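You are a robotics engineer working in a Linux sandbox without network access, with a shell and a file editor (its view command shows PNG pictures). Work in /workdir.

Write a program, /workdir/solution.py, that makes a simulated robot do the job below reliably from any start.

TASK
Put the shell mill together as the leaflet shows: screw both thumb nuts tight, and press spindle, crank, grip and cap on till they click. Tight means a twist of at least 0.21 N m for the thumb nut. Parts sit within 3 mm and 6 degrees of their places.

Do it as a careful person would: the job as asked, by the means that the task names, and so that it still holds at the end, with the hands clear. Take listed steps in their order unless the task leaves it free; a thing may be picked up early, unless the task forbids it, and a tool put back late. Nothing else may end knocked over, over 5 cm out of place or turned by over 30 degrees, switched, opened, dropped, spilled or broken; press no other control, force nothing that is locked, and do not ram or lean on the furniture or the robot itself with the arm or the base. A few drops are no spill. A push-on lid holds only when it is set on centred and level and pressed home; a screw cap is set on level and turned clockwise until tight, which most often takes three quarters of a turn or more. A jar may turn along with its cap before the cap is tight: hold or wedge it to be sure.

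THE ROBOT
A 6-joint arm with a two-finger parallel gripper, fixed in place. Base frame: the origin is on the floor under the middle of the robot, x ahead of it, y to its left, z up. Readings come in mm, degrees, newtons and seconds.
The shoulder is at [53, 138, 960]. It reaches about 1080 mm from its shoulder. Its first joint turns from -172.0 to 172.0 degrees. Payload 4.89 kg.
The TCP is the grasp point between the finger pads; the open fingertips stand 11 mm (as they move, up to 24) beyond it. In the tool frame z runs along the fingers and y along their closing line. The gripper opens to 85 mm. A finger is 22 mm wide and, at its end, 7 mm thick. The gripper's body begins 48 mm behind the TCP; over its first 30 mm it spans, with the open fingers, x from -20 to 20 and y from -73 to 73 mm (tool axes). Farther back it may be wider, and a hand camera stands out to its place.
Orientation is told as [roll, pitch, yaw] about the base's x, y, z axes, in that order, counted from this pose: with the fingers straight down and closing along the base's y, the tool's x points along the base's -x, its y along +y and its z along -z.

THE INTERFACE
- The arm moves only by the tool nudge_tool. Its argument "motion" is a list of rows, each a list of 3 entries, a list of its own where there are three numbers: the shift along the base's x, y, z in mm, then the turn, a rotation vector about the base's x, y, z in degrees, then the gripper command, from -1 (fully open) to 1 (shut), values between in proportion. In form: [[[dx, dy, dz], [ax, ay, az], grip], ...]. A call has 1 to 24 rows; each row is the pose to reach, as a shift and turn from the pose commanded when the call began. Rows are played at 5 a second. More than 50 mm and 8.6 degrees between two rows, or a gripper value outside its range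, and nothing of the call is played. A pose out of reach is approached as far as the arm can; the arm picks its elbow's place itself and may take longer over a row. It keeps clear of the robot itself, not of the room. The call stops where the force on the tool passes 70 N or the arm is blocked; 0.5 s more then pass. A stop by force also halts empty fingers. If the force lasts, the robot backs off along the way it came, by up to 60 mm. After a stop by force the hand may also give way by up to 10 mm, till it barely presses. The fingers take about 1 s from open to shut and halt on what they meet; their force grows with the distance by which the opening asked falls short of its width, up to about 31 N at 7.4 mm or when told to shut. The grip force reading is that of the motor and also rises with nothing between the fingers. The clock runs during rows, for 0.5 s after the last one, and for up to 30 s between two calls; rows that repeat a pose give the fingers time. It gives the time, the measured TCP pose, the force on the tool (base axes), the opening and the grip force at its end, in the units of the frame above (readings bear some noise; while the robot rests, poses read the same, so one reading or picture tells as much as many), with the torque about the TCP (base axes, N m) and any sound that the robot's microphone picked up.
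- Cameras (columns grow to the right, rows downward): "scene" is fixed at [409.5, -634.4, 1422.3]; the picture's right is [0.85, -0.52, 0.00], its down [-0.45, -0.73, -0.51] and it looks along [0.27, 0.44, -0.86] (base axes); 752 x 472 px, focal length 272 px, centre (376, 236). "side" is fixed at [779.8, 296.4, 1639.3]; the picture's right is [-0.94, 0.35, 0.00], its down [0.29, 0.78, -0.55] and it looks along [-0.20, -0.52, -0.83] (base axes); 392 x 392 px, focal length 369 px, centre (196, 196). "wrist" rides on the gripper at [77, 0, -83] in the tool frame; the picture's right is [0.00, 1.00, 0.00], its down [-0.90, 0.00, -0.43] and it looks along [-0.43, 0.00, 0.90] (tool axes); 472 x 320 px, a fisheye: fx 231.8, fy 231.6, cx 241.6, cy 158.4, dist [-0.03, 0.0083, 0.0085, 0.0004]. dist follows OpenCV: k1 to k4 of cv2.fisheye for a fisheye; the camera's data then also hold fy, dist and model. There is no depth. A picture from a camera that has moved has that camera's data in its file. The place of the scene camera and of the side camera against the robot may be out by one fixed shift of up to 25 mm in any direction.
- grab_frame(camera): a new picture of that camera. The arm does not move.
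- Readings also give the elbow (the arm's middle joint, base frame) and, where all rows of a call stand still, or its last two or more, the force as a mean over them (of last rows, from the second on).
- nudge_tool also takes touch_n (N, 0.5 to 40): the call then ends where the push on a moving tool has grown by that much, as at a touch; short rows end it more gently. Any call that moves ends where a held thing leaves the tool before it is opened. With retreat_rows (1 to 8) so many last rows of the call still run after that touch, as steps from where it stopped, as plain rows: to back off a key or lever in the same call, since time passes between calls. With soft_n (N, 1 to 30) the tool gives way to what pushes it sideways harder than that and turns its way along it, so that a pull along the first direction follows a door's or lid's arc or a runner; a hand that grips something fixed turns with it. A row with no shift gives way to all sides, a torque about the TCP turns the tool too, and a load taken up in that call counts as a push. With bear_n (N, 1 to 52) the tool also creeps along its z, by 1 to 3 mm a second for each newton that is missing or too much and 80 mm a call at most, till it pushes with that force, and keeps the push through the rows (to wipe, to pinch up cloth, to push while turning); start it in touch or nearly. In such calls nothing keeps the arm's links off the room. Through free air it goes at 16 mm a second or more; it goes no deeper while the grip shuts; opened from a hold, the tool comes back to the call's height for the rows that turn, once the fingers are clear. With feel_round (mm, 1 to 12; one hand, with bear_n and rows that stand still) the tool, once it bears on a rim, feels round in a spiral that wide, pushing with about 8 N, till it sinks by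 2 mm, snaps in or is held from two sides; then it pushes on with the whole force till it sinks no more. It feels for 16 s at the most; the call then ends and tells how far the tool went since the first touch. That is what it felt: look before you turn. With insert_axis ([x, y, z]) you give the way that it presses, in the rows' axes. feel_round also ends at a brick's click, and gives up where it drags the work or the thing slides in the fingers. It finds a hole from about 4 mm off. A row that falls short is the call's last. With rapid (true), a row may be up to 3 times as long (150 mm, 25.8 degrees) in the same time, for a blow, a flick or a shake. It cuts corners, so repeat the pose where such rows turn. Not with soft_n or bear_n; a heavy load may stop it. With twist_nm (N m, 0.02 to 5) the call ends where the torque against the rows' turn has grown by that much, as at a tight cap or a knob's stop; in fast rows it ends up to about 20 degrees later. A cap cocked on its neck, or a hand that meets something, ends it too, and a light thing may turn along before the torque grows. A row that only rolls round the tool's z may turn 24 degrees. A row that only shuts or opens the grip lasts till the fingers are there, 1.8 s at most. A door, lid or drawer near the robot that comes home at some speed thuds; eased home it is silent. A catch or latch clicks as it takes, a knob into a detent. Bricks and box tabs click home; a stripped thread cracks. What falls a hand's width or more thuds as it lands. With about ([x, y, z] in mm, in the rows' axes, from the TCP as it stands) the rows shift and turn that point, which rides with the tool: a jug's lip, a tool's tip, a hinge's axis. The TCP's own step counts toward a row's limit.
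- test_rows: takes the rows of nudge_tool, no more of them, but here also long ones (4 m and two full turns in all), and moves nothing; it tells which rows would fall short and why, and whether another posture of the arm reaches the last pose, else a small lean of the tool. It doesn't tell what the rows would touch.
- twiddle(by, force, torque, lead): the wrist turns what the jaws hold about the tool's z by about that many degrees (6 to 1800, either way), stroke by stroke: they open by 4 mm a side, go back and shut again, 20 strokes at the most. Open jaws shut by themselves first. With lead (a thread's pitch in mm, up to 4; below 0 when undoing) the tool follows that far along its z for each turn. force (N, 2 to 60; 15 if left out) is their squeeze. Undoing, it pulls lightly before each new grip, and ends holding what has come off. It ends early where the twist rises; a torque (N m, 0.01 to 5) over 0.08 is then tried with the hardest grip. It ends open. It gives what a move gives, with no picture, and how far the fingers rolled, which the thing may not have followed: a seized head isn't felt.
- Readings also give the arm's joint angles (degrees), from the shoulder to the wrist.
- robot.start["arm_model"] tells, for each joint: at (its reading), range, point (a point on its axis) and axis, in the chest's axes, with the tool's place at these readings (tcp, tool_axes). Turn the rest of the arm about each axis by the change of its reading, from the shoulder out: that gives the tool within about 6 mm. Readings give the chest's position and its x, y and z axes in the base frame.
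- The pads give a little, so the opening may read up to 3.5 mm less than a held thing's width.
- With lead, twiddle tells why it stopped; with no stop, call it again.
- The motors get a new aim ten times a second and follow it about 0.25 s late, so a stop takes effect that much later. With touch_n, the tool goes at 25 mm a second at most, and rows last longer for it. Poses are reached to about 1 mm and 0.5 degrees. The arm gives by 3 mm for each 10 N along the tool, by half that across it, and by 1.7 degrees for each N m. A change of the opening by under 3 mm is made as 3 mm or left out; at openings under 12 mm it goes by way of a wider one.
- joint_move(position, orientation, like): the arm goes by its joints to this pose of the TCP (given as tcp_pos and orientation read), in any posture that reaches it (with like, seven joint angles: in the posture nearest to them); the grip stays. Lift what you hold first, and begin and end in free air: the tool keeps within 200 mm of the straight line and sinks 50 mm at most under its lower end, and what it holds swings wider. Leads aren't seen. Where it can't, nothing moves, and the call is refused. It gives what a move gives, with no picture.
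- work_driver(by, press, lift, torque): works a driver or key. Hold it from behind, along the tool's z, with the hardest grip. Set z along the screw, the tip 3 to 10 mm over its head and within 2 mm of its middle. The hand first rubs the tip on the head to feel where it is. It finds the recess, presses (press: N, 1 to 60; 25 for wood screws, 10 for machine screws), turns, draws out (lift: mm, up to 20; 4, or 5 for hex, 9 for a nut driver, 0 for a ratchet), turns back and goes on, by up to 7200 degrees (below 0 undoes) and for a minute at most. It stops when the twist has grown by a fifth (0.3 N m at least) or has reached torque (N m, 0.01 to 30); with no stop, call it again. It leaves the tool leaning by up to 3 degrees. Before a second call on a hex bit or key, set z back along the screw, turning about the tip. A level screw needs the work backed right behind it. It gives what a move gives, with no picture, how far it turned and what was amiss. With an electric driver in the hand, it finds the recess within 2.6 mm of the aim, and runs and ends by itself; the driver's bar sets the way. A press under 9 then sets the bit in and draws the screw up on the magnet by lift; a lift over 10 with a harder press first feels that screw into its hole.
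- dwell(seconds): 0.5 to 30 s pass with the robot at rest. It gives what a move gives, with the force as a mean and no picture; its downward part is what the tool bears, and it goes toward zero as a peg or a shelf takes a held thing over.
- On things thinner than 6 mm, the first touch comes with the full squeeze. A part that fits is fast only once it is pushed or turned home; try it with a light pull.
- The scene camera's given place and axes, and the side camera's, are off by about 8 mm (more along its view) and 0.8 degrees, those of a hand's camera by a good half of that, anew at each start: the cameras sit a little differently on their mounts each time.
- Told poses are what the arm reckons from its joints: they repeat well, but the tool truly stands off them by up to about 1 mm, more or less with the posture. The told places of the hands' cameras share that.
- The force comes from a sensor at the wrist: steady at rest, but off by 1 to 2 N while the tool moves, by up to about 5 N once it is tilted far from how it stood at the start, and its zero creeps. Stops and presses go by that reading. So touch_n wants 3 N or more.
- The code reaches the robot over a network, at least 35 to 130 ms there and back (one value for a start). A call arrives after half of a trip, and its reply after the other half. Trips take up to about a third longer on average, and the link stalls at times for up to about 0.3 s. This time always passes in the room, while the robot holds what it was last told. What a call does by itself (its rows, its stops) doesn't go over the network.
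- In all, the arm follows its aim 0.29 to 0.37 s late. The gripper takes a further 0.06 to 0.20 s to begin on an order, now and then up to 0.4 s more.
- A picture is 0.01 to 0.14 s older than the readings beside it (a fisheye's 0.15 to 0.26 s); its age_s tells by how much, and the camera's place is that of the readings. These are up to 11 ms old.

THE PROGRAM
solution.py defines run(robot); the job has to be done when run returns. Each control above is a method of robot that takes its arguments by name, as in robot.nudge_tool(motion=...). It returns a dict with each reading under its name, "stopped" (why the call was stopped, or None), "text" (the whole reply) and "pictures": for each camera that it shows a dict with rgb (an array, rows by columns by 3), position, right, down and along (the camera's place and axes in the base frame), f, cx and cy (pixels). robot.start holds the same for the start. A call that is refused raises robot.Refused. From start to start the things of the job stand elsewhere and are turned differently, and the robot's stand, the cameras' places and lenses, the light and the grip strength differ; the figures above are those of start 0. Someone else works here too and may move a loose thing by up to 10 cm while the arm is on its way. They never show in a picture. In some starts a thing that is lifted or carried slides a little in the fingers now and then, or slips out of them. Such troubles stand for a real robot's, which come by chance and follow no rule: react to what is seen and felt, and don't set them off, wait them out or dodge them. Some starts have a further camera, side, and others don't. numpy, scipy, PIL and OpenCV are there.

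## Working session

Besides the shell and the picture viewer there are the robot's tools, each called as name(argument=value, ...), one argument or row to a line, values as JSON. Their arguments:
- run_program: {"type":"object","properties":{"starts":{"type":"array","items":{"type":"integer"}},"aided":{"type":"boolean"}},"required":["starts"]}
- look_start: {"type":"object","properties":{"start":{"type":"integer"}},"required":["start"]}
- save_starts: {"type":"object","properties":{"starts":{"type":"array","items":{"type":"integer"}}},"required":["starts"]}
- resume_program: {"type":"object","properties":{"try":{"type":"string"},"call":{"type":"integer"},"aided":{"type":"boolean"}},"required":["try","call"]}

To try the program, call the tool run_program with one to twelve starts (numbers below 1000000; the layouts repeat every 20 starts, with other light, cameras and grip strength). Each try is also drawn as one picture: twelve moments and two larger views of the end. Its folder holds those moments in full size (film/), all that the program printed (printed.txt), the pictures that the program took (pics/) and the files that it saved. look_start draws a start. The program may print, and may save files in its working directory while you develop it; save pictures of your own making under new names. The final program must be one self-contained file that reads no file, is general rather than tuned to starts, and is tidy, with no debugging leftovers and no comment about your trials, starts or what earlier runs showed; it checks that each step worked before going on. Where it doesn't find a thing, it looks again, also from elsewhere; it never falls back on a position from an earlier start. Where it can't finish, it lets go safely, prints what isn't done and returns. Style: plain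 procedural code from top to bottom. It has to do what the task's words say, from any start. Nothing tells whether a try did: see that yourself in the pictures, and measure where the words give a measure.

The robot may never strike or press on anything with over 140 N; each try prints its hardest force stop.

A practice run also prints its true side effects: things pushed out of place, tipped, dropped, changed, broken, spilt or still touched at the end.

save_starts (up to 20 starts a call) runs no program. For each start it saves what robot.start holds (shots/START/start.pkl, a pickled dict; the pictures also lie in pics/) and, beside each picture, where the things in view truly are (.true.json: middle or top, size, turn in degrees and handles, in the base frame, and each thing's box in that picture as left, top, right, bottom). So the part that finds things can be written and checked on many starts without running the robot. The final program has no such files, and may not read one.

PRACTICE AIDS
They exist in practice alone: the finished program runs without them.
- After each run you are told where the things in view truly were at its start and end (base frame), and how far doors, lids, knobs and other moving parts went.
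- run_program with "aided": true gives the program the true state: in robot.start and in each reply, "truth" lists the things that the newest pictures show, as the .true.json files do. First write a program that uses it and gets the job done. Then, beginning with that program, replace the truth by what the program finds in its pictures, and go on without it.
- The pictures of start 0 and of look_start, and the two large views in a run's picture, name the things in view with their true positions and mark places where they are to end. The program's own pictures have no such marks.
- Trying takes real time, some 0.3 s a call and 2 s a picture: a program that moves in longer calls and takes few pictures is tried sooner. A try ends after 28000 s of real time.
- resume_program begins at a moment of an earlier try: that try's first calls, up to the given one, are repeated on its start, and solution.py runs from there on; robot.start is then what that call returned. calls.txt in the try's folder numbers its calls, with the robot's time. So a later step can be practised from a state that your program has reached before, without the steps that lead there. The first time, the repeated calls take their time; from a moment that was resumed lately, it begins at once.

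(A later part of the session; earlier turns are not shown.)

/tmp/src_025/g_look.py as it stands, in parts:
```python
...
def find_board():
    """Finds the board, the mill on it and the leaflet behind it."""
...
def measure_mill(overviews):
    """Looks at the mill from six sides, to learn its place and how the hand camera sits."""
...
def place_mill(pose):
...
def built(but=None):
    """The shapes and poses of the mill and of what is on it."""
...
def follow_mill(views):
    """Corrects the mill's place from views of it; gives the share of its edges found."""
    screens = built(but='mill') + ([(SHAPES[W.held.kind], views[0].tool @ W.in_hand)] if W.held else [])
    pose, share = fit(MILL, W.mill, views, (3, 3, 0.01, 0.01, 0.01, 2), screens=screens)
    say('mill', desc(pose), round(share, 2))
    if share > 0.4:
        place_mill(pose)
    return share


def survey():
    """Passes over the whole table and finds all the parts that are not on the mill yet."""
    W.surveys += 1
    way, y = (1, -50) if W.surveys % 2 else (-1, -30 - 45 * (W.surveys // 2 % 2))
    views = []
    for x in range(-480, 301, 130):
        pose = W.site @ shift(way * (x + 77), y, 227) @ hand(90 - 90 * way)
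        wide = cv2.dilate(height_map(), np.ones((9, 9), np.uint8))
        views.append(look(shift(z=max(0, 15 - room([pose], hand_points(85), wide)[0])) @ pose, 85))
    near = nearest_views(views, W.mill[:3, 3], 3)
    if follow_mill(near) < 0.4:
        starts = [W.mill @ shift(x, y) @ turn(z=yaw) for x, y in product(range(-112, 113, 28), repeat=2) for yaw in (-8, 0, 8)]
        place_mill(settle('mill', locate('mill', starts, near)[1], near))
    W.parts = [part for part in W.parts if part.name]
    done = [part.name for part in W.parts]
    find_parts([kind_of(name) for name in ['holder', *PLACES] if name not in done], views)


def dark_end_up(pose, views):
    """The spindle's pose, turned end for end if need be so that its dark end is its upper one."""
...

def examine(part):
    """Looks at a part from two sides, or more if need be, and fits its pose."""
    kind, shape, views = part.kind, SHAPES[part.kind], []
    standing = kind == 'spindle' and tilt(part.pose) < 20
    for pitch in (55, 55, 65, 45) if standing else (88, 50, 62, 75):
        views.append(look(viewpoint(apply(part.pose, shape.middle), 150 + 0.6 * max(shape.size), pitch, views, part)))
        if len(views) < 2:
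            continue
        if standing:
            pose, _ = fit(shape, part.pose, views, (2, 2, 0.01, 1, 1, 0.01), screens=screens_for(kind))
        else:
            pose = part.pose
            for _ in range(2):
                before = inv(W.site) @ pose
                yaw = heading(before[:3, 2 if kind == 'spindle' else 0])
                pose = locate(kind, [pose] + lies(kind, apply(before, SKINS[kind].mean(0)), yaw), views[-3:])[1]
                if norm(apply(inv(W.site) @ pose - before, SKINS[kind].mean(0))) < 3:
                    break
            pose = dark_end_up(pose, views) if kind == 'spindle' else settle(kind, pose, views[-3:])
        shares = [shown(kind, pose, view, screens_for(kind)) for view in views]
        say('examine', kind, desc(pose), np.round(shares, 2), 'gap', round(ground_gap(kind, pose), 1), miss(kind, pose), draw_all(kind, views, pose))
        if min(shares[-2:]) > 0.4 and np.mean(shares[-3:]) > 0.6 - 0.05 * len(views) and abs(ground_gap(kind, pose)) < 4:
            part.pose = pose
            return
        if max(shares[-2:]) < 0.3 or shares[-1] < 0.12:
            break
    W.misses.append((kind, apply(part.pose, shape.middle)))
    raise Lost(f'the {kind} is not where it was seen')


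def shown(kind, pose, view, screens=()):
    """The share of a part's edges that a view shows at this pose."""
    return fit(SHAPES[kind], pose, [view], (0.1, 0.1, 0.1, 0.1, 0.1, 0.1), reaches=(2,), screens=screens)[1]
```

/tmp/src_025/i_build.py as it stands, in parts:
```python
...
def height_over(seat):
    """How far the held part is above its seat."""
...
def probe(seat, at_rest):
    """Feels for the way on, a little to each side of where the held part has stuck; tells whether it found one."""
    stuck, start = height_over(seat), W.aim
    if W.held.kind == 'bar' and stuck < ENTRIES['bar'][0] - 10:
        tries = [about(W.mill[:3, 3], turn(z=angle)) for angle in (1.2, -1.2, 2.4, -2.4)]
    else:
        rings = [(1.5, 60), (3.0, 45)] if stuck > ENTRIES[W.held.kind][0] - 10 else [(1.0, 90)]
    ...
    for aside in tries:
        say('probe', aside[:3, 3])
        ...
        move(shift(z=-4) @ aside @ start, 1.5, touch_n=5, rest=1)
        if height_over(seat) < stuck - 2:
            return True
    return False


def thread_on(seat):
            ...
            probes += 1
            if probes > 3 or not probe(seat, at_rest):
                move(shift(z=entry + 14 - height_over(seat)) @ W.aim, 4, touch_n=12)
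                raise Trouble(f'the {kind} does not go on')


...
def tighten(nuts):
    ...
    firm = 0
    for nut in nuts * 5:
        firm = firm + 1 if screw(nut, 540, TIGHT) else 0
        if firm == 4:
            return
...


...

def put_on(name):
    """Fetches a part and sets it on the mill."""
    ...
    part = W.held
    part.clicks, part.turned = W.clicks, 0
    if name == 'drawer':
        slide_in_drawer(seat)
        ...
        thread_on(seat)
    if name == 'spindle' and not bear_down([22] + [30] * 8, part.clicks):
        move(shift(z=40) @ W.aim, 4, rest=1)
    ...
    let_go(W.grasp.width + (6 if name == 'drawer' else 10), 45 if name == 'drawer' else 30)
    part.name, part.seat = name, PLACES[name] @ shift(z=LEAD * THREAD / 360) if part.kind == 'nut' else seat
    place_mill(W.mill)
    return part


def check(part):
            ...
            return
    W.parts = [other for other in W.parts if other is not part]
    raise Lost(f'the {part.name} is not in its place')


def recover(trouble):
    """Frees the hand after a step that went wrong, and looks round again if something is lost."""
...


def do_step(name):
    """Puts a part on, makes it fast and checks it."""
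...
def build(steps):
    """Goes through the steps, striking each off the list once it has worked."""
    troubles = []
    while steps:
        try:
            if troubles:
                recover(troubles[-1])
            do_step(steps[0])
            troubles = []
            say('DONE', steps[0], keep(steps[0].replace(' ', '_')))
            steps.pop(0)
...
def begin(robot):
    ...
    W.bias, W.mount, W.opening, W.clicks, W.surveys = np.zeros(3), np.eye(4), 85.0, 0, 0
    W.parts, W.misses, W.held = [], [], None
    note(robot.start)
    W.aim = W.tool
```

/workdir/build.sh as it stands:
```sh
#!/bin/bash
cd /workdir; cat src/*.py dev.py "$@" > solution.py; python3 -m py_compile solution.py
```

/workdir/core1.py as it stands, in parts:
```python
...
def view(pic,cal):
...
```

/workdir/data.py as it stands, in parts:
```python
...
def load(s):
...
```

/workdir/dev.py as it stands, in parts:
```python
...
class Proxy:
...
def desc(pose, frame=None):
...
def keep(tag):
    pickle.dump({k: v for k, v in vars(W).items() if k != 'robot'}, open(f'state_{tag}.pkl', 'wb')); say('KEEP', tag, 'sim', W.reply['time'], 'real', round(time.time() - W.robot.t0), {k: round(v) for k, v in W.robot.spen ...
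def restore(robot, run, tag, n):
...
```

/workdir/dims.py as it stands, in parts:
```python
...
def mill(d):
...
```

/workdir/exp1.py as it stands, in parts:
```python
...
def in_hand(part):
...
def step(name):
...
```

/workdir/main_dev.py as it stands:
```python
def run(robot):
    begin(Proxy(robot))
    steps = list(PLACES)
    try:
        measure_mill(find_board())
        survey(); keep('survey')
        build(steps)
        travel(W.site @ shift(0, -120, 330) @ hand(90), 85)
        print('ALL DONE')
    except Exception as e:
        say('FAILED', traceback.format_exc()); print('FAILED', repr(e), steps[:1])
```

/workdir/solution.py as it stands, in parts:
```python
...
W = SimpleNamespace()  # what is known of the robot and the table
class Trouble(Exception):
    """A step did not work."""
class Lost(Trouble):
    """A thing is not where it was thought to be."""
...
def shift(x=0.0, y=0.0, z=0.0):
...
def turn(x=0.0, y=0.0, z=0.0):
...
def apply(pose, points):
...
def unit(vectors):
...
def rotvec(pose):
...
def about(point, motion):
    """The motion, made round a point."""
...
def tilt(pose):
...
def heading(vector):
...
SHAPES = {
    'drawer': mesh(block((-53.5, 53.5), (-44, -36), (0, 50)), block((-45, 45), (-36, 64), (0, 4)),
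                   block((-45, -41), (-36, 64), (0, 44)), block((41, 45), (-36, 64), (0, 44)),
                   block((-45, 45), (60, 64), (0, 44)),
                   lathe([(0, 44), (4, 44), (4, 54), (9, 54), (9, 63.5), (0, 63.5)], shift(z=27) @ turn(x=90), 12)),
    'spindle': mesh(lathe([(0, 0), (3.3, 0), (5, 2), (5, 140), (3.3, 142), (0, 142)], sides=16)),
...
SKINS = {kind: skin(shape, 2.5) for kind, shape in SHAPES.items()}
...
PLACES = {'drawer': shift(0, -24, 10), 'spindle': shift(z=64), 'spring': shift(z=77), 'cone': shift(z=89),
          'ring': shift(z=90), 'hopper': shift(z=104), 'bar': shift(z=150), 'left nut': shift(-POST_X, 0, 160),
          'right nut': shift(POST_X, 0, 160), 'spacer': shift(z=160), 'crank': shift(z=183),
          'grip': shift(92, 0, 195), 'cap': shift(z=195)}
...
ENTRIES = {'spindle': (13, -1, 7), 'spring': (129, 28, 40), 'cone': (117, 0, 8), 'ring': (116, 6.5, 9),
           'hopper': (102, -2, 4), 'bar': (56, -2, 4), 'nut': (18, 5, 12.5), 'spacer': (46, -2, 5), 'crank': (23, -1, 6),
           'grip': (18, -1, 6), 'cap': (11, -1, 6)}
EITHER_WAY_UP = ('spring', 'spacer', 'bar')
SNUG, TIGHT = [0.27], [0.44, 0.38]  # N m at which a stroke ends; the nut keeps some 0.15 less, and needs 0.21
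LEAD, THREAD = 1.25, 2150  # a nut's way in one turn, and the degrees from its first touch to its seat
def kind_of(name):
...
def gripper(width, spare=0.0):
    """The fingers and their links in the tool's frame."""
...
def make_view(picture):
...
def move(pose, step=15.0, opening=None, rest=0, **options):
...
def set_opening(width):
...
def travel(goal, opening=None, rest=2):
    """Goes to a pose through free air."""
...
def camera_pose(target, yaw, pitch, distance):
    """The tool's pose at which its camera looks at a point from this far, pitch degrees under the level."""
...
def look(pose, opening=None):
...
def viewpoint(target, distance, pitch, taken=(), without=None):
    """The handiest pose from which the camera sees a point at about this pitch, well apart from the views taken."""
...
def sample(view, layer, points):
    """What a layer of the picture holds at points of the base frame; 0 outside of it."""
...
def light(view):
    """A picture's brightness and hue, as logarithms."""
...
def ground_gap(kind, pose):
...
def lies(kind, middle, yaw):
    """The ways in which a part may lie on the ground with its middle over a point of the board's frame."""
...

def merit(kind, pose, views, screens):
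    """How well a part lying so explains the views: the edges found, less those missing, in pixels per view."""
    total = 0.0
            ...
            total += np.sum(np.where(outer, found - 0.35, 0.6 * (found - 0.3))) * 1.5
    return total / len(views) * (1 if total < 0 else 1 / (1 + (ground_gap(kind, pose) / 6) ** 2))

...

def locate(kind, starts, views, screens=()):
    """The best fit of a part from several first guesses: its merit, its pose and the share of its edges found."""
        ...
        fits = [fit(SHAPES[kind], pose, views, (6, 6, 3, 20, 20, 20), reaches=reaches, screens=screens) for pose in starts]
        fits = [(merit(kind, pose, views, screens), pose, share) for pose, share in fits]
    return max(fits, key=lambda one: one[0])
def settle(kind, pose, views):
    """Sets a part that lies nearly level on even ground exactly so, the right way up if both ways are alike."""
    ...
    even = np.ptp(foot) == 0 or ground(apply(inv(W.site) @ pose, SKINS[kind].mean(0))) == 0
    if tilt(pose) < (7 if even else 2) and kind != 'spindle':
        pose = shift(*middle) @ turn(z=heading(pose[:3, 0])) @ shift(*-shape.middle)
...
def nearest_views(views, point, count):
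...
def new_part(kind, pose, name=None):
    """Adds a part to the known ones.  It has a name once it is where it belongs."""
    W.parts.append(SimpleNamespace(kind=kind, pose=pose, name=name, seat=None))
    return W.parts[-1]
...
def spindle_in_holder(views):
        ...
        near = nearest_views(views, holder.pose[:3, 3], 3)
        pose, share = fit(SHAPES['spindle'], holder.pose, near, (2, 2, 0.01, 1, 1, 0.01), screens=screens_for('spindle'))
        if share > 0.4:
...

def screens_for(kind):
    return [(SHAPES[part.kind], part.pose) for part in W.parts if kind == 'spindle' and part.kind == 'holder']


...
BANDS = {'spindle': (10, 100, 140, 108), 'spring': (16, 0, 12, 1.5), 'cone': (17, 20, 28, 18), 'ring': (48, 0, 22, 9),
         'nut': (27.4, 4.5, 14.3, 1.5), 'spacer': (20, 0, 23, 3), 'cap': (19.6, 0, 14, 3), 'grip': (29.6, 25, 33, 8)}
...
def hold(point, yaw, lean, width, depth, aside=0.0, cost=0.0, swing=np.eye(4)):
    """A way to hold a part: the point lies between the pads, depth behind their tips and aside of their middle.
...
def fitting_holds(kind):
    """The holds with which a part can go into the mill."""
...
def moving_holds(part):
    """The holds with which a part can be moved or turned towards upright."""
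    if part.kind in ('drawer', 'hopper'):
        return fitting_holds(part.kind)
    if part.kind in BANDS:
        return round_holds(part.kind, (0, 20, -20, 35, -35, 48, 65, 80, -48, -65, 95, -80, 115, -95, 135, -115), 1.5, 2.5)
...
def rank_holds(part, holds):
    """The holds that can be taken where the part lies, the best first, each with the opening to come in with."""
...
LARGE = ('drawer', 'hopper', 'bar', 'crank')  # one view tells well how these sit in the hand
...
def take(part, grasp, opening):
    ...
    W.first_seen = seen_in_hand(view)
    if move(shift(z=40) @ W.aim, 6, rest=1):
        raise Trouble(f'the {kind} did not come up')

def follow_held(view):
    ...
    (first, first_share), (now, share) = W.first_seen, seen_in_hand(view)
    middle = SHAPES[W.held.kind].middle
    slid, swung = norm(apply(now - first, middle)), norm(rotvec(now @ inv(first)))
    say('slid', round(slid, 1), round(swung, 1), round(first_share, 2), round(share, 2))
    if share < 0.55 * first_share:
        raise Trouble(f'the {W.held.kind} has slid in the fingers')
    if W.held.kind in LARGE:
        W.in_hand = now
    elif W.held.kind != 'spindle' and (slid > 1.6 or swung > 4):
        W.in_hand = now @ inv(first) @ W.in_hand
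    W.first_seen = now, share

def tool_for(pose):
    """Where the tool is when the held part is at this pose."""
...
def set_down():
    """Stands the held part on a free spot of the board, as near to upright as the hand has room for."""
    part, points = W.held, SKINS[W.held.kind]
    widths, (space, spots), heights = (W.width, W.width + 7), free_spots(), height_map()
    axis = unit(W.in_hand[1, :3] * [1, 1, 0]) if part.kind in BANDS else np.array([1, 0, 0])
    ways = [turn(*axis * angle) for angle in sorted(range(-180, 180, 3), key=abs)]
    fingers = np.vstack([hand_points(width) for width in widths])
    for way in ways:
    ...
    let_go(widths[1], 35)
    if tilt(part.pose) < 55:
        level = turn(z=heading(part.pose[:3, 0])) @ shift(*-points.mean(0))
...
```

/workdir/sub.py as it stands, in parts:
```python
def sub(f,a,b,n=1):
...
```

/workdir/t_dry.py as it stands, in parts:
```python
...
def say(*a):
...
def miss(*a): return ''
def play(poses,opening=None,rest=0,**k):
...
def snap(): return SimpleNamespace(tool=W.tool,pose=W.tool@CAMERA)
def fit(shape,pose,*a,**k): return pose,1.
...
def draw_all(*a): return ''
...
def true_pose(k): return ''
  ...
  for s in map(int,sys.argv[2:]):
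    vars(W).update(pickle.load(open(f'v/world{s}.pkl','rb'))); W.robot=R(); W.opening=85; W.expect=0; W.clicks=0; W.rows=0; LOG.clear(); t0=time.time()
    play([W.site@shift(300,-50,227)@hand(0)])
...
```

```bash
cd /workdir && grep -E '# (slow|begin)' runs/024_*/log.txt | sed "s/('bri.*'thu', \[52/ 52/; s/('mil.*//" | cut -c1-150; grep -m3 'w 27' runs/024_*/log.txt | cut -c1-200; for s in 40 43 44 45 46 48 49 50 51 54 55 56; do echo -n "$s:$(grep -o 'w 27\.[0-9] [0-9.]*' runs/025_start$s/log.txt | head -1 | cut -d' ' -f3) "; done
```

```text
   # begin [ 52.0, -1.0, 167.0], 0, -82.0), 
   # slow 6 [0.15, 0.13, 0.13, 0.13, 0.12, 0.15] [ 52.0, -1.0, 167.0], 0, -99.0), 
   # slow 6 [0.21, 0.14, 0.22, 0.15, 0.17, 0.17] [ 52.0, -1.0, 167.0], 0, -140.0), 
   # slow 6 [0.2, 0.28, 0.26, 0.23, 0.28, 0.27] [ 52.0, -1.0, 166.0], 0, -175.0), 
   # slow 6 [0.15, 0.14, 0.13, 0.12, 0.04, 0.04] [ 52.0, -1.0, 166.0], 0, 178.0), 
   # slow 6 [0.12, 0.1, 0.03, 0.04, 0.1, 0.13] [ 52.0, -1.0, 166.0], 0, 150.0), 
   # slow 6 [0.21, 0.22, 0.26, 0.23, 0.22, 0.26] [ 52.0, -1.0, 166.0], 0, 137.0), 
   # slow 6 [0.19, 0.16, 0.15, 0.17, 0.13, 0.12] [ 52.0, -1.0, 166.0], 0, 145.0), 
251 nudge_tool 3 {} t 842.3 p [ 52.    0.6 188.9] F [-1.3 -0.2  0.7] T [-0.07, 0.03, 0.0] w 27.9 34.2 
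252 nudge_tool 2 {} t 843.3 p [ 52.    0.6 188.9] F [-0.4 -0.6  0.5] T [-0.07, 0.0, 0.15] w 27.9 33.9 
253 nudge_tool 2 {} t 844.4 p [ 52.    0.6 188.9] F [-0.4 -0.5  0.2] T [-0.07, -0.03, 0.13] w 27.9 33.2 
40:0.0 43:0.0 44:0.0 45:0.0 46:0.2 48:0.1 49:0.0 50:44.1 51:0.1 54: 55:0.0 56:0.1 
```

```bash
cd /workdir && python3 - <<'E'
from sub import sub
# --- nuts
sub('b_',"[0.27], [0.44, 0.38]","[0.27], [0.44, 0.37, 0.3]")
sub('i_',"screw(nut, 540, TIGHT)","screw(nut, 360, TIGHT)")
sub('i_',"if firm == 4:","if firm == 3:")
# --- mill following
sub('g_',"""    say('mill', desc(pose), round(share, 2))
    if share > 0.4:
        place_mill(pose)
""","""    doubtful = len(views) == 1 and norm((pose - W.mill)[:3, 3]) > 1.5 and shown('mill', W.mill, views[0], screens) > 0.5 * share
    say('mill', desc(pose), doubtful, round(share, 2))
    if share > 0.4 and not doubtful:
        place_mill(pose)
""")
# --- in hand
sub('h_',"""    middle = SHAPES[W.held.kind].middle
    slid, swung = norm(apply(now - first, middle)), norm(rotvec(now @ inv(first)))
    say('slid', round(slid, 1), round(swung, 1), round(first_share, 2), round(share, 2))
""","""    middle = SHAPES[W.held.kind].middle
    changes = [max(norm(apply(now - before, middle)) / 2.2, norm(rotvec(now @ inv(before))) / 4) for before in (W.in_hand, first)]
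    say('slid', round(min(changes) * 2.2, 1), 0, round(first_share, 2), round(share, 2))
""")
sub('h_',"""    if W.held.kind in LARGE:
        W.in_hand = now
    elif W.held.kind != 'spindle' and (slid > 1.6 or swung > 4):
        W.in_hand = now @ inv(first) @ W.in_hand
""","""    if W.held.kind in LARGE or (share > 0.8 and changes[0] > 0.8):
        W.in_hand = now
    elif W.held.kind != 'spindle' and min(changes) > 1:
        W.in_hand = now if changes[0] < changes[1] else now @ inv(first) @ W.in_hand
""")
# --- spindle by feel
sub('i_',"""            if probes > 3 or not probe(seat, at_rest):
""","""            if probes > 3 or not probe(seat, at_rest):
                if kind == 'spindle':  # it may be in its hole and have slid in the fingers: the click will tell
                    return
""")
sub('i_',"""        if height_over(seat) < stuck - 2:
            return True
    return False""","""        if height_over(seat) < stuck - 2:
            return True
    play([shift(z=2.5) @ W.aim, shift(z=2.5) @ start], rest=1)
    return False""")
sub('i_',"[22] + [30] * 8","[22] + [30] * 5")
# --- setting down
sub('h_',"""    axis = unit(W.in_hand[1, :3] * [1, 1, 0]) if part.kind in BANDS else np.array([1, 0, 0])
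    ways = [turn(*axis * angle) for angle in sorted(range(-180, 180, 3), key=abs)]
""","""    axis = np.array([1, 0, 0]) if part.kind in ('bar', 'crank') else unit(W.in_hand[1, :3] * [1, 1, 0])
    wanted = 90 if part.kind == 'spindle' else 0
    ways = [turn(*axis * angle) for angle in sorted(range(-180, 180, 3), key=lambda angle: abs(abs(angle) - wanted))]
""")
sub('h_','''as near to upright as the hand has room for."""''','''as near to upright (the spindle to flat) as the hand allows."""''')
sub('h_',"    if tilt(part.pose) < 55:","    if tilt(part.pose) < 55 and not wanted:")
sub('f_',"""    if part.kind in ('drawer', 'hopper'):
        return fitting_holds(part.kind)
""","""    if part.kind == 'hopper' and tilt(part.pose) > 110:
        return [hold((0, 0, 5), yaw, lean, 56.6, 1.5, cost=cost) for yaw in range(0, 360, 15)
                for lean, cost in ((130, 0), (-130, 1), (150, 6), (-150, 7))]
    if part.kind in ('drawer', 'hopper'):
        return fitting_holds(part.kind)
""")
# --- parts that rest on something
sub('e_u',"""def merit(kind, pose, views, screens):
    \"\"\"How well a part lying so explains the views: the edges found, less those missing, in pixels per view.\"\"\"""",
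"""def tumbled(kind, middles):
    \"\"\"Poses of a part with its middle at these points, each turned at random.\"\"\"
    poses = np.tile(np.eye(4), (len(middles), 1, 1))
    poses[:, :3, :3], poses[:, :3, 3] = Rotation.random(len(middles), W.random).as_matrix(), middles
    return poses @ shift(*-SHAPES[kind].middle)


def merit(kind, pose, views, screens, aloft):
    \"\"\"How well a part lying so explains the views: the edges found, less those missing, in pixels per view.\"\"\"""")
sub('e_u',"""    return total / len(views) * (1 if total < 0 else 1 / (1 + (ground_gap(kind, pose) / 6) ** 2))""",
"""    gap = ground_gap(kind, pose)
    return total / len(views) * (1 if total < 0 or (aloft and gap > 0) else 1 / (1 + (gap / 6) ** 2))""")
sub('e_u',"def locate(kind, starts, views, screens=()):","def locate(kind, starts, views, screens=(), aloft=False):")
sub('e_u',"merit(kind, pose, views, screens), pose, share)","merit(kind, pose, views, screens, aloft), pose, share)")
sub('e_u',"""    if tilt(pose) < (7 if even else 2) and kind != 'spindle':""","""    if tilt(pose) < (7 if even else 2) and kind != 'spindle' and ground_gap(kind, pose) < 6:""")
sub('e_u',"""def screens_for(kind):
    return [(SHAPES[part.kind], part.pose) for part in W.parts if kind == 'spindle' and part.kind == 'holder']
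""","""def screens_for(kind, pose):
    \"\"\"The known things that may hide some of a loose part.\"\"\"
    holders = [(SHAPES[part.kind], part.pose) for part in W.parts if kind == 'spindle' and part.kind == 'holder']
    return holders + (built() if np.abs(apply(inv(W.mill) @ pose, SHAPES[kind].middle)[:2]).max() < 115 else [])
""")
sub('e_u',"screens=screens_for('spindle'))","screens=screens_for('spindle', holder.pose))")
sub('h_',"screens=screens_for(kind))","screens=screens_for(kind, part.pose))")
sub('h_',"""    if move(shift(z=40) @ W.aim, 6, rest=1):
""","""    gap = ground_gap(kind, part.pose)
    if move(shift(z=215 - gap) @ W.aim, 6, rest=1, soft_n=2.5) if gap > 30 else move(shift(z=40) @ W.aim, 6, rest=1):
""")
s=open('src/g_look.py').read()
a=s.index('def examine(part):'); b=s.index('def shown(')
s=s[:a]+'''def refit(kind, pose, views, screens):
    """The best pose near a known one, whichever way up the part may lie."""
    aloft = ground_gap(kind, pose) > 6
    for _ in range(2):
        before = inv(W.site) @ pose
        middle, yaw = apply(before, SKINS[kind].mean(0)), heading(before[:3, 2 if kind == 'spindle' else 0])
        others = tumbled(kind, [apply(pose, SHAPES[kind].middle)] * 150) if aloft else lies(kind, middle, yaw)
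        pose = locate(kind, [pose, *others], views, screens, aloft)[1]
        if norm(apply(inv(W.site) @ pose - before, SKINS[kind].mean(0))) < 3:
            break
    return dark_end_up(pose, views) if kind == 'spindle' else settle(kind, pose, views)


def examine(part):
    """Looks at a part from two sides, or more if need be, and fits its pose."""
    kind, shape, views, screens = part.kind, SHAPES[part.kind], [], screens_for(part.kind, part.pose)
    standing = kind == 'spindle' and tilt(part.pose) < 20
    for pitch in (55, 55, 65, 45) if standing else (88, 50, 62, 75):
        views.append(look(viewpoint(apply(part.pose, shape.middle), 150 + 0.6 * max(shape.size), pitch, views, part)))
        if len(views) < 2:
            continue
        if standing:
            pose, _ = fit(shape, part.pose, views, (2, 2, 0.01, 1, 1, 0.01), screens=screens)
        else:
            pose = refit(kind, part.pose, views[-3:], screens)
        shares, gap = [shown(kind, pose, view, screens) for view in views], ground_gap(kind, pose)
        say('examine', kind, desc(pose), np.round(shares, 2), 'gap', round(gap, 1), miss(kind, pose), draw_all(kind, views, pose), keep_views('ex', part, views))
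        rests = abs(gap) < 4 or (gap > 0 and len(views) > 2)
        if rests and min(shares[-2:]) > 0.4 and np.mean(shares[-3:]) > 0.6 - 0.05 * len(views):
            part.pose = pose
            return
        if max(shares[-2:]) < 0.3 or shares[-1] < 0.12:
            break
    W.misses.append((kind, apply(part.pose, shape.middle)))
    raise Lost(f'the {kind} is not where it was seen')


def mill_views():
    """Two views from high over the mill, always from the same places."""
    return [look(camera_pose(apply(W.site, (0, 0, 120)), 90, pitch, 270), 85) for pitch in (58, 90)]


def changes(old, new):
    """How surely each pixel differs between two views from one place (0 to 1)."""
    before, after, near = light(old), light(new), np.ones((3, 3))
    excess = np.maximum(0, np.maximum(after - cv2.dilate(before, near), cv2.erode(before, near) - after))
    return np.clip(cv2.GaussianBlur(np.minimum(norm(excess * [1, 2, 2], axis=2), 0.4), (0, 0), 1.5) / 0.25 - 0.2, 0, 1)


def find_fallen(part):
    """Looks for a fallen part on and round the mill, where the views of that have changed; tells whether it is there."""
    kind, shape, views = part.kind, SHAPES[part.kind], mill_views()
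    layers = [changes(old, new) for old, new in zip(W.before, views)]
    points = W.random.choice(SKINS[kind], 60)

    def changed(places):
        return sum(weight * sample(view, layer, places) for weight, view, layer in zip((0.4, 0.6), views, layers))

    def cover(poses):
        return changed(points @ np.swapaxes(poses[:, :3, :3], 1, 2) + poses[:, None, :3, 3]).mean(1)

    spots = apply(W.mill, list(product(range(-130, 131, 5), range(-130, 131, 5), range(5, 215, 6))))
    odds = changed(spots) ** 8
    say('fallen odds', kind, odds.sum(), keep_views('fallen', part, views))
    if odds.sum() < 0.5:
        return False
    poses = tumbled(kind, W.random.choice(spots, 300, p=odds / odds.sum()))
    for size in np.linspace(1, 0.2, 40):
        steps = size * W.random.normal(size=(len(poses), 6))
        tries = poses @ np.array([shift(*5 * step[:3]) @ about(shape.middle, turn(*8 * step[3:])) for step in steps])
        poses = np.where((cover(tries) > cover(poses))[:, None, None], tries, poses)
    value, pose, share = locate(kind, poses[np.argsort(-cover(poses))[:200]], views, built(), aloft=True)
    say('fallen', kind, desc(pose), round(value), round(share, 2), cover(pose[None]), miss(kind, pose), draw_all('fallen_' + kind, views, pose))
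    if share < 0.4 or cover(pose[None])[0] < 0.3:
        return False
    W.parts = [other for other in W.parts if other is not part] + [part]
    part.pose, part.name, part.seat = pose, None, None
    return True


'''+s[b:]
open('src/g_look.py','w').write(s)
# --- step logic
s=open('src/i_build.py').read()
a=s.index('def recover(trouble):'); b=s.index('def do_step(')
s=s[:a]+'''def recover(name, trouble):
    """Frees the hand after a step that went wrong, and looks round again if something is lost."""
    say('TROUBLE', repr(trouble))
    if W.held:
        set_opening(0)
        if W.width > 1.5:
            set_down()
        else:
            W.held, W.fallen, W.searches, trouble = None, W.held, 0, Lost('it fell')
    if isinstance(trouble, Lost):
        W.searches += 1
        if not (W.fallen and W.searches % 2 and find_fallen(W.fallen)):
            survey()
        elif W.fallen.kind == kind_of(name) and has_fallen_home(W.fallen, name):
            mount(W.fallen, name, PLACES[name])


'''+s[b:]
open('src/i_build.py','w').write(s)
sub('i_',"recover(troubles[-1])","recover(steps[0], troubles[-1])")
sub('i_',"""            do_step(steps[0])
            troubles = []
""","""            do_step(steps[0])
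            troubles, W.fallen, W.before = [], None, mill_views()
""")
sub('i_',"""    troubles = []
    while steps:""","""    troubles, W.fallen, W.before = [], None, mill_views()
    while steps:""")
sub('i_',"""    part.name, part.seat = name, PLACES[name] @ shift(z=LEAD * THREAD / 360) if part.kind == 'nut' else seat
    place_mill(W.mill)
    return part
""","""    mount(part, name, seat)
    return part
""")
sub('i_',"""    part.clicks, part.turned = W.clicks, 0
""","""    part.clicks = W.clicks
""")
sub('i_',"""def put_on(name):""","""def mount(part, name, seat):
    \"\"\"Notes that a part is on the mill; a nut rests at the top of its thread at first.\"\"\"
    part.name, part.turned = name, 0
    part.seat = PLACES[name] @ shift(z=LEAD * THREAD / 360) if part.kind == 'nut' else seat
    place_mill(W.mill)


def has_fallen_home(part, name):
    \"\"\"Whether a part that slipped out of the fingers has slid down to its seat by itself.\"\"\"
    off = inv(W.mill @ PLACES[name]) @ settle(part.kind, part.pose, [])
    askew = heading(off[:3, 0]) if part.kind == 'crank' else 0
    return part.kind != 'spindle' and norm(off[:2, 3]) < 3 and off[2, 3] < ENTRIES[part.kind][2] + 3 and max(tilt(off), abs(askew)) < 8


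def put_on(name):""")
sub('i_',"""    W.parts = [other for other in W.parts if other is not part]
    raise Lost""","""    W.parts, W.fallen, W.searches = [other for other in W.parts if other is not part], part, 0
    raise Lost""")
sub('i_',"""    W.parts, W.misses, W.held = [], [], None
""","""    W.parts, W.misses, W.held, W.searches, W.random = [], [], None, 0, np.random.default_rng(0)
""")
sub('e_u',"SimpleNamespace(kind=kind, pose=pose, name=name, seat=None)","SimpleNamespace(kind=kind, pose=pose, name=name, seat=None, clicks=0)")
E
cat >> dev.py <<'E'
def keep_views(tag, part, views):
    if tag == 'ex' and not W.fallen: return ''
    slim = lambda vs: [(v.lens, v.hand) for v in vs]
    pickle.dump(dict(W={k: v for k, v in vars(W).items() if k not in ('robot', 'before', 'reply')}, part=part, before=slim(W.before), views=slim(views), truth=W.robot.truth), open(f'k{W.robot.n:03d}_{tag}_{part.kind}.pkl', 'wb')); return ''
E
sed -i "s/if k != 'robot'}, open(f'state_/if k not in ('robot', 'before')}, open(f'state_/" dev.py
cat > exp_drop.py <<'E'
_hover, _recover = hover, recover
def hover(pose):
    name = W.step
    if name in W.to_drop:
        W.to_drop.remove(name)
        r, a = W.dice.uniform(0, 1) ** .8 * 110, W.dice.uniform(-200, 20)
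        travel(tool_for(W.mill @ shift(*apply(turn(z=a), (r, 0, 0))) @ pose), rest=0)
        set_opening(W.width + 14); snap()
        say('set DROP', name, round(r), round(a), true_pose(W.held.kind))
        raise Trouble('dropped')
    _hover(pose)
def recover(name, trouble):
    W.count += 1
    if W.count > 5: raise RuntimeError(repr(trouble))
    _recover(name, trouble)
def screw(*a): return True
def run(robot):
    begin(Proxy(robot))
    W.dice = np.random.default_rng(int(abs(robot.start['pictures']['scene']['position'][0]) * 1000))
    names = list(PLACES); first = W.dice.choice([1, 2, 3, 4, 5, 5, 6, 7, 9, 10])
    W.to_drop = [n for n in names[first:] if n != 'right nut']
    try:
        measure_mill(find_board())
        survey()
        for W.step in names:
            W.count = 0
            if W.step != 'right nut': build([W.step])
        print('ALL DONE from', names[first])
    except Exception as e:
        say('FAILED', traceback.format_exc()); print('FAILED', repr(e), W.step, 'from', names[first])
E
./build.sh exp_drop.py; sed -i "s/^def survey/def mill_views(): return []\ndef survey/; s/W.robot=R();/W.robot=R(); W.fallen=None;/" t_dry.py; python3 t_dry.py x 17
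cat > t_syn.py <<'E'
import pickle,glob,time
exec(open('solution.py').read())
vars(W).update(pickle.load(open('runs/025_start54/state_ring.pkl','rb'))); W.random=np.random.default_rng(0); W.robot=SimpleNamespace(log=__import__('sys').stdout,truth=[],n=0)
import json
def pic(f):
    p=json.load(open(f.replace('.png','.json'))); p['rgb']=cv2.imread(f)[:,:,::-1]; v=make_view(p); v.hand=[*gripper(85,1.)]; return v
vs=[pic(f) for f in sorted(glob.glob('runs/025_start54/pics/*wrist.png'))[-40:]]
vs=nearest_views(vs,W.mill[:3,3],6); vs=[vs[0],[v for v in vs if norm(v.pose[:3,3]-vs[0].pose[:3,3])>80][0]]
def mill_views(): return vs
def keep_views(*a): return ''
def changes(o,v): return cv2.GaussianBlur((light(v)[...,1]>.8).astype(np.float32),(0,0),1.5)
W.before=vs; p=[p for p in W.parts if p.kind=='hopper'][0]; t0=time.time(); print(find_fallen(p),time.time()-t0, has_fallen_home(p,'hopper'))
print(desc(refit('hopper',p.pose,vs,screens_for('hopper',p.pose))),time.time()-t0, len(rank_holds(p,fitting_holds('hopper'))))
E
python3 t_syn.py
```

```text
17 35s rows 3311

   # fallen odds hopper 98.34355 
   # fallen hopper [46.6  0.2 94.9] ax [ 42.5 -12. ] tilt 44.9 yaw -72.8 69 0.59 [0.52]  
True 3.394599676132202 False
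[46.9  1.1 93. ] ax [ 40.7 -12.9] tilt 43.6 yaw 43.4 5.232001066207886 82
```

```bash
cd /workdir && ls && wc -l src/*.py dev.py main_dev.py exp_drop.py solution.py && cat build.sh && cat exp_drop.py
```

```text
__pycache__
ba.py
base.py
body.py
both.sh
build.sh
cal0.npy
cam.py
collect.py
core0.py
core1.py
d000_fallen_hopper.jpg
data.py
dev.py
dims.py
dims2.py
dims3.py
dims_1.py
exp1.py
exp2.py
exp_drop.py
exp_nut.py
leaf.py
lg.sh
main_dev.py
mont.py
pics
rep.sh
runs
shots
solution.py
src
start0
sub.py
t_board.py
t_cal.py
t_chroma.py
t_close.py
t_col.py
t_dims.py
t_dry.py
t_find.py
t_hue.py
t_leaf.py
t_nut.py
t_prep.py
t_show.py
t_show2.py
t_slides.py
t_syn.py
t_top.py
t_truth.py
t_x.py
tools_truth.py
v
    80 src/a_geom.py
   123 src/b_models.py
   173 src/c_fit.py
   235 src/d_motion.py
    67 src/e_table.py
    53 src/e_tparts.py
   192 src/e_uparts.py
   141 src/f_grasp.py
   187 src/g_look.py
   149 src/h_handle.py
   267 src/i_build.py
    59 dev.py
    11 main_dev.py
    30 exp_drop.py
  1756 solution.py
  3523 total
#!/bin/bash
cd /workdir; cat src/*.py dev.py "$@" > solution.py; python3 -m py_compile solution.py
_hover, _recover = hover, recover
def hover(pose):
    name = W.step
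    if name in W.to_drop:
        W.to_drop.remove(name)
        r, a = W.dice.uniform(0, 1) ** .8 * 110, W.dice.uniform(-200, 20)
        travel(tool_for(W.mill @ shift(*apply(turn(z=a), (r, 0, 0))) @ pose), rest=0)
        set_opening(W.width + 14); snap()
        say('set DROP', name, round(r), round(a), true_pose(W.held.kind))
        raise Trouble('dropped')
    _hover(pose)
def recover(name, trouble):
    W.count += 1
    if W.count > 5: raise RuntimeError(repr(trouble))
    _recover(name, trouble)
def screw(*a): return True
def run(robot):
    begin(Proxy(robot))
    W.dice = np.random.default_rng(int(abs(robot.start['pictures']['scene']['position'][0]) * 1000))
    names = list(PLACES); first = W.dice.choice([1, 2, 3, 4, 5, 5, 6, 7, 9, 10])
    W.to_drop = [n for n in names[first:] if n != 'right nut']
    try:
        measure_mill(find_board())
        survey()
        for W.step in names:
            W.count = 0
            if W.step != 'right nut': build([W.step])
        print('ALL DONE from', names[first])
    except Exception as e:
        say('FAILED', traceback.format_exc()); print('FAILED', repr(e), W.step, 'from', names[first])
```

```bash
cd /workdir && cat src/i_build.py
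```

```text
# ---------------------------------------------------------------- putting the parts on

def height_over(seat):
    """How far the held part is above its seat."""
    return (inv(W.mill @ seat) @ W.tool @ W.in_hand)[2, 3]


def hover(pose):
    """Carries the held part to a pose in the mill's frame, and looks how the part sits and where the mill stands."""
    view = look(tool_for(W.mill @ pose))
    follow_held(view)
    if follow_mill([view]) < 0.3:
        raise Lost('the mill is not where it was')


def sink(seat, height, step, at_rest):
    """Lowers the held part to a height over its seat, giving way to side forces; tells whether it got there."""
    while True:
        before = height_over(seat)
        way = height - (inv(W.mill @ seat) @ W.aim @ W.in_hand)[2, 3]
        stopped = move(shift(z=way) @ W.aim, step, touch_n=5, rest=2)
        push = (W.force - at_rest) * [1, 1, 0]
        say('sink', bool(stopped), round(height_over(seat), 1), (W.force - at_rest) @ W.mill[:3, :3])
        if norm(push) > 1.5:
            move(shift(*0.15 * push + 0.3 * unit(push)) @ W.aim, rest=1)
        if not stopped or before - height_over(seat) < 1:
            return not stopped
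        step = min(step, 1.5)


def probe(seat, at_rest):
    """Feels for the way on, a little to each side of where the held part has stuck; tells whether it found one."""
    stuck, start = height_over(seat), W.aim
    if W.held.kind == 'bar' and stuck < ENTRIES['bar'][0] - 10:
        tries = [about(W.mill[:3, 3], turn(z=angle)) for angle in (1.2, -1.2, 2.4, -2.4)]
    else:
        rings = [(1.5, 60), (3.0, 45)] if stuck > ENTRIES[W.held.kind][0] - 10 else [(1.0, 90)]
        tries = [shift(*apply(turn(z=heading(W.mill[:3, 1]) + angle), (radius, 0, 0)))
                 for radius, spacing in rings for angle in range(0, 360, spacing)]
    for aside in tries:
        say('probe', aside[:3, 3])
        play([shift(z=stuck + 2.5 - height_over(seat)) @ W.aim, shift(z=2.5) @ aside @ start], rest=1)
        move(shift(z=-4) @ aside @ start, 1.5, touch_n=5, rest=1)
        if height_over(seat) < stuck - 2:
            return True
    play([shift(z=2.5) @ W.aim, shift(z=2.5) @ start], rest=1)
    return False


def thread_on(seat):
    """Leads the held part down to its seat."""
    kind = W.held.kind
    entry, stop, highest = ENTRIES[kind]
    hover(shift(z=entry + 14) @ seat)
    move(tool_for(W.mill @ shift(z=entry + 3) @ seat), 3, rest=3, touch_n=6)
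    at_rest, probes = W.force, 0
    stages = [(max(entry - 9, stop), 1.5)] + [(stop + 9, 4)] * (entry > stop + 20) + [(stop, 1.5)]
    for height, step in stages:
        while height_over(seat) > height + 0.8 and not sink(seat, height, step, at_rest):
            if height_over(seat) < highest:
                return
            probes += 1
            if probes > 3 or not probe(seat, at_rest):
                if kind == 'spindle':  # it may be in its hole and have slid in the fingers: the click will tell
                    return
                move(shift(z=entry + 14 - height_over(seat)) @ W.aim, 4, touch_n=12)
                raise Trouble(f'the {kind} does not go on')


def slide_in_drawer(seat):
    """Leads the held drawer most of the way in and rests it there."""
    hover(shift(0, -112, 14) @ seat)
    for y, z, step in ((-112, 3.5, 3), (-22, 3, 4)):
        if move(tool_for(W.mill @ shift(0, y, z) @ seat), step, rest=1, touch_n=6):
            move(tool_for(W.mill @ shift(0, -112, 3.5) @ seat), 4, touch_n=12)
            raise Trouble('the drawer does not go in')
    move(tool_for(W.mill @ shift(0, -22, -1) @ seat), 1.5, touch_n=3)


def shut_drawer():
    """Pushes the drawer home by its knob."""
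    home = W.mill @ shift(0, -98.5, 28 + fingertip(0)) @ hand(90)
    along = W.mill[:3, 1]
    travel(shift(*-36 * along) @ home, 0)
    for _ in range(3):
        if (home - W.tool)[:3, 3] @ along > 9:
            move(shift(*-6 * along) @ home, 3, touch_n=6)
        move(shift(*3 * along) @ home, 1.2, touch_n=4)
        short = (home - W.tool)[:3, 3] @ along
        say('drawer short', round(short, 1))
        if short < 1.5:
            break
    move(shift(*-20 * along) @ W.aim, 6)
    set_opening(50)
    if short > 2.5:
        raise Trouble('the drawer is not home')


def bear_down(forces, clicks):
    """Presses down, harder each time, till there has been a click, and then once more; tells whether there was one."""
    for force in forces:
        clicked = W.clicks > clicks
        play([W.aim] * 4, bear_n=force, insert_axis=[0, 0, -1])
        if clicked:
            break
    return W.clicks > clicks


def press(part):
    """Presses a part on with the fingertips; they stand to both sides of the spindle where that sticks out."""
    top, opening = (12, 14) if part.kind == 'crank' else (SHAPES[part.kind].size[2], 0)
    on_top = PLACES[part.name] @ shift(z=top + fingertip(opening)) @ hand(90)
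    follow_mill([look(shift(z=22) @ W.mill @ on_top, opening)])
    goal = W.mill @ on_top
    touched = move(shift(z=6) @ goal, 4, touch_n=5) or move(shift(z=-6) @ goal, 1.5, touch_n=5)
    if touched and (W.tool - goal)[2, 3] < 6:
        bear_down((22, 28, 34, 40), part.clicks)
    say('pressed', part.name, (W.tool - goal)[2, 3], W.clicks - part.clicks)
    move(shift(z=35) @ W.aim, 6, rest=1)
    check(part)
    if W.clicks == part.clicks:
        raise Trouble(f'the {part.name} did not click')


def screw(nut, by, torques):
    """Turns a nut on by so many degrees at most, for each torque; tells whether its twist rose to one of them."""
    grasp = hold((0, 0, 9.4), 0 if nut.name == 'left nut' else 180, 0, BANDS['nut'][0], 6.5)
    follow_mill([look(shift(z=30) @ nut.pose @ grasp.pose, grasp.width + 12)])
    if move(nut.pose @ grasp.pose, 4, rest=1, touch_n=6):
        let_go(grasp.width + 12)
        raise Trouble(f'the fingers do not get round the {nut.name}')
    stopped = None
    for torque in torques:
        left = by
        while left > 30 and not stopped:
            reply = note(W.robot.twiddle(by=min(left, 1800), force=25, torque=torque, lead=LEAD))
            W.aim, W.opening, stopped = W.tool, W.width, reply['stopped']
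            left, nut.turned = left - max(reply['fingers rolled'], 90), nut.turned + reply['fingers rolled']
    nut.seat = PLACES[nut.name] @ shift(z=LEAD * max(THREAD - nut.turned, 0) / 360)
    place_mill(W.mill)
    say('screwed', nut.name, nut.turned, stopped, true_pose('nut'), true_pose('bar'))
    let_go(grasp.width + 12)
    return bool(stopped) and nut.turned > THREAD - 500


def tighten(nuts):
    """Draws the nuts tight in turn, so that the bar stays level, till neither gives any more."""
    firm = 0
    for nut in nuts * 5:
        firm = firm + 1 if screw(nut, 360, TIGHT) else 0
        if firm == 3:
            return
    raise Trouble('the nuts are not tight')


def named(name):
    return next((part for part in W.parts if part.name == name), None)


def mount(part, name, seat):
    """Notes that a part is on the mill; a nut rests at the top of its thread at first."""
    part.name, part.turned = name, 0
    part.seat = PLACES[name] @ shift(z=LEAD * THREAD / 360) if part.kind == 'nut' else seat
    place_mill(W.mill)


def has_fallen_home(part, name):
    """Whether a part that slipped out of the fingers has slid down to its seat by itself."""
    off = inv(W.mill @ PLACES[name]) @ settle(part.kind, part.pose, [])
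    askew = heading(off[:3, 0]) if part.kind == 'crank' else 0
    return part.kind != 'spindle' and norm(off[:2, 3]) < 3 and off[2, 3] < ENTRIES[part.kind][2] + 3 and max(tilt(off), abs(askew)) < 8


def put_on(name):
    """Fetches a part and sets it on the mill."""
    if name == 'drawer':
        for part in list(W.parts):
            if not part.name and part.kind != name and in_drawer_lane(apply(part.pose, SKINS[part.kind])).any():
                examine(part)
                move_aside(part)
    seat = fetch(name)
    part = W.held
    part.clicks = W.clicks
    if name == 'drawer':
        slide_in_drawer(seat)
    else:
        thread_on(seat)
    if name == 'spindle' and not bear_down([22] + [30] * 5, part.clicks):
        move(shift(z=40) @ W.aim, 4, rest=1)
        raise Trouble('the spindle did not click')
    say('on', name, round(height_over(seat), 1))
    let_go(W.grasp.width + (6 if name == 'drawer' else 10), 45 if name == 'drawer' else 30)
    mount(part, name, seat)
    return part


def check(part):
    """Looks whether a part sits in its place; one that does not counts as loose again."""
    shape, views = SHAPES[part.kind], []
    for pitch in (60, 75, 50):
        views.append(look(viewpoint(apply(part.pose, shape.middle), 200, pitch, views, part)))
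        follow_mill(views)
        pose, share = fit(shape, part.pose, views, (2, 2, 2, 3, 3, 3), screens=built(but=part.name))
        off, askew = norm(apply(pose - part.pose, shape.middle)), tilt(pose)
        say('check', part.name, round(share, 2), round(off, 1), round(askew, 1), miss(part.kind, part.pose), draw_all('check_' + part.kind, views, pose))
        if share > 0.35 and off < 4 and askew < 7:
            return
    W.parts, W.fallen, W.searches = [other for other in W.parts if other is not part], part, 0
    raise Lost(f'the {part.name} is not in its place')


def recover(name, trouble):
    """Frees the hand after a step that went wrong, and looks round again if something is lost."""
    say('TROUBLE', repr(trouble))
    if W.held:
        set_opening(0)
        if W.width > 1.5:
            set_down()
        else:
            W.held, W.fallen, W.searches, trouble = None, W.held, 0, Lost('it fell')
    if isinstance(trouble, Lost):
        W.searches += 1
        if not (W.fallen and W.searches % 2 and find_fallen(W.fallen)):
            survey()
        elif W.fallen.kind == kind_of(name) and has_fallen_home(W.fallen, name):
            mount(W.fallen, name, PLACES[name])


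def do_step(name):
    """Puts a part on, makes it fast and checks it."""
    part = named(name) or put_on(name)
    if name in ('crank', 'grip', 'cap'):
        press(part)
        return
    if name == 'drawer':
        shut_drawer()
    elif name == 'left nut':
        screw(part, THREAD - 200 - part.turned, SNUG)
    elif name == 'right nut':
        screw(part, THREAD + 300 - part.turned, SNUG)
        tighten([named('left nut'), part])
    check(part)


def build(steps):
    """Goes through the steps, striking each off the list once it has worked."""
    troubles, W.fallen, W.before = [], None, mill_views()
    while steps:
        try:
            if troubles:
                recover(steps[0], troubles[-1])
            do_step(steps[0])
            troubles, W.fallen, W.before = [], None, mill_views()
            say('DONE', steps[0], keep(steps[0].replace(' ', '_')))
            steps.pop(0)
        except (Trouble, W.robot.Refused) as trouble:
            troubles.append(trouble)
            if len(troubles) > 9:
                raise


def begin(robot):
    W.robot, W.arm, W.chest = robot, robot.start['arm_model'], shift(*robot.start['chest position'])
    W.bias, W.mount, W.opening, W.clicks, W.surveys = np.zeros(3), np.eye(4), 85.0, 0, 0
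    W.parts, W.misses, W.held, W.searches, W.random = [], [], None, 0, np.random.default_rng(0)
    note(robot.start)
    W.aim = W.tool
```

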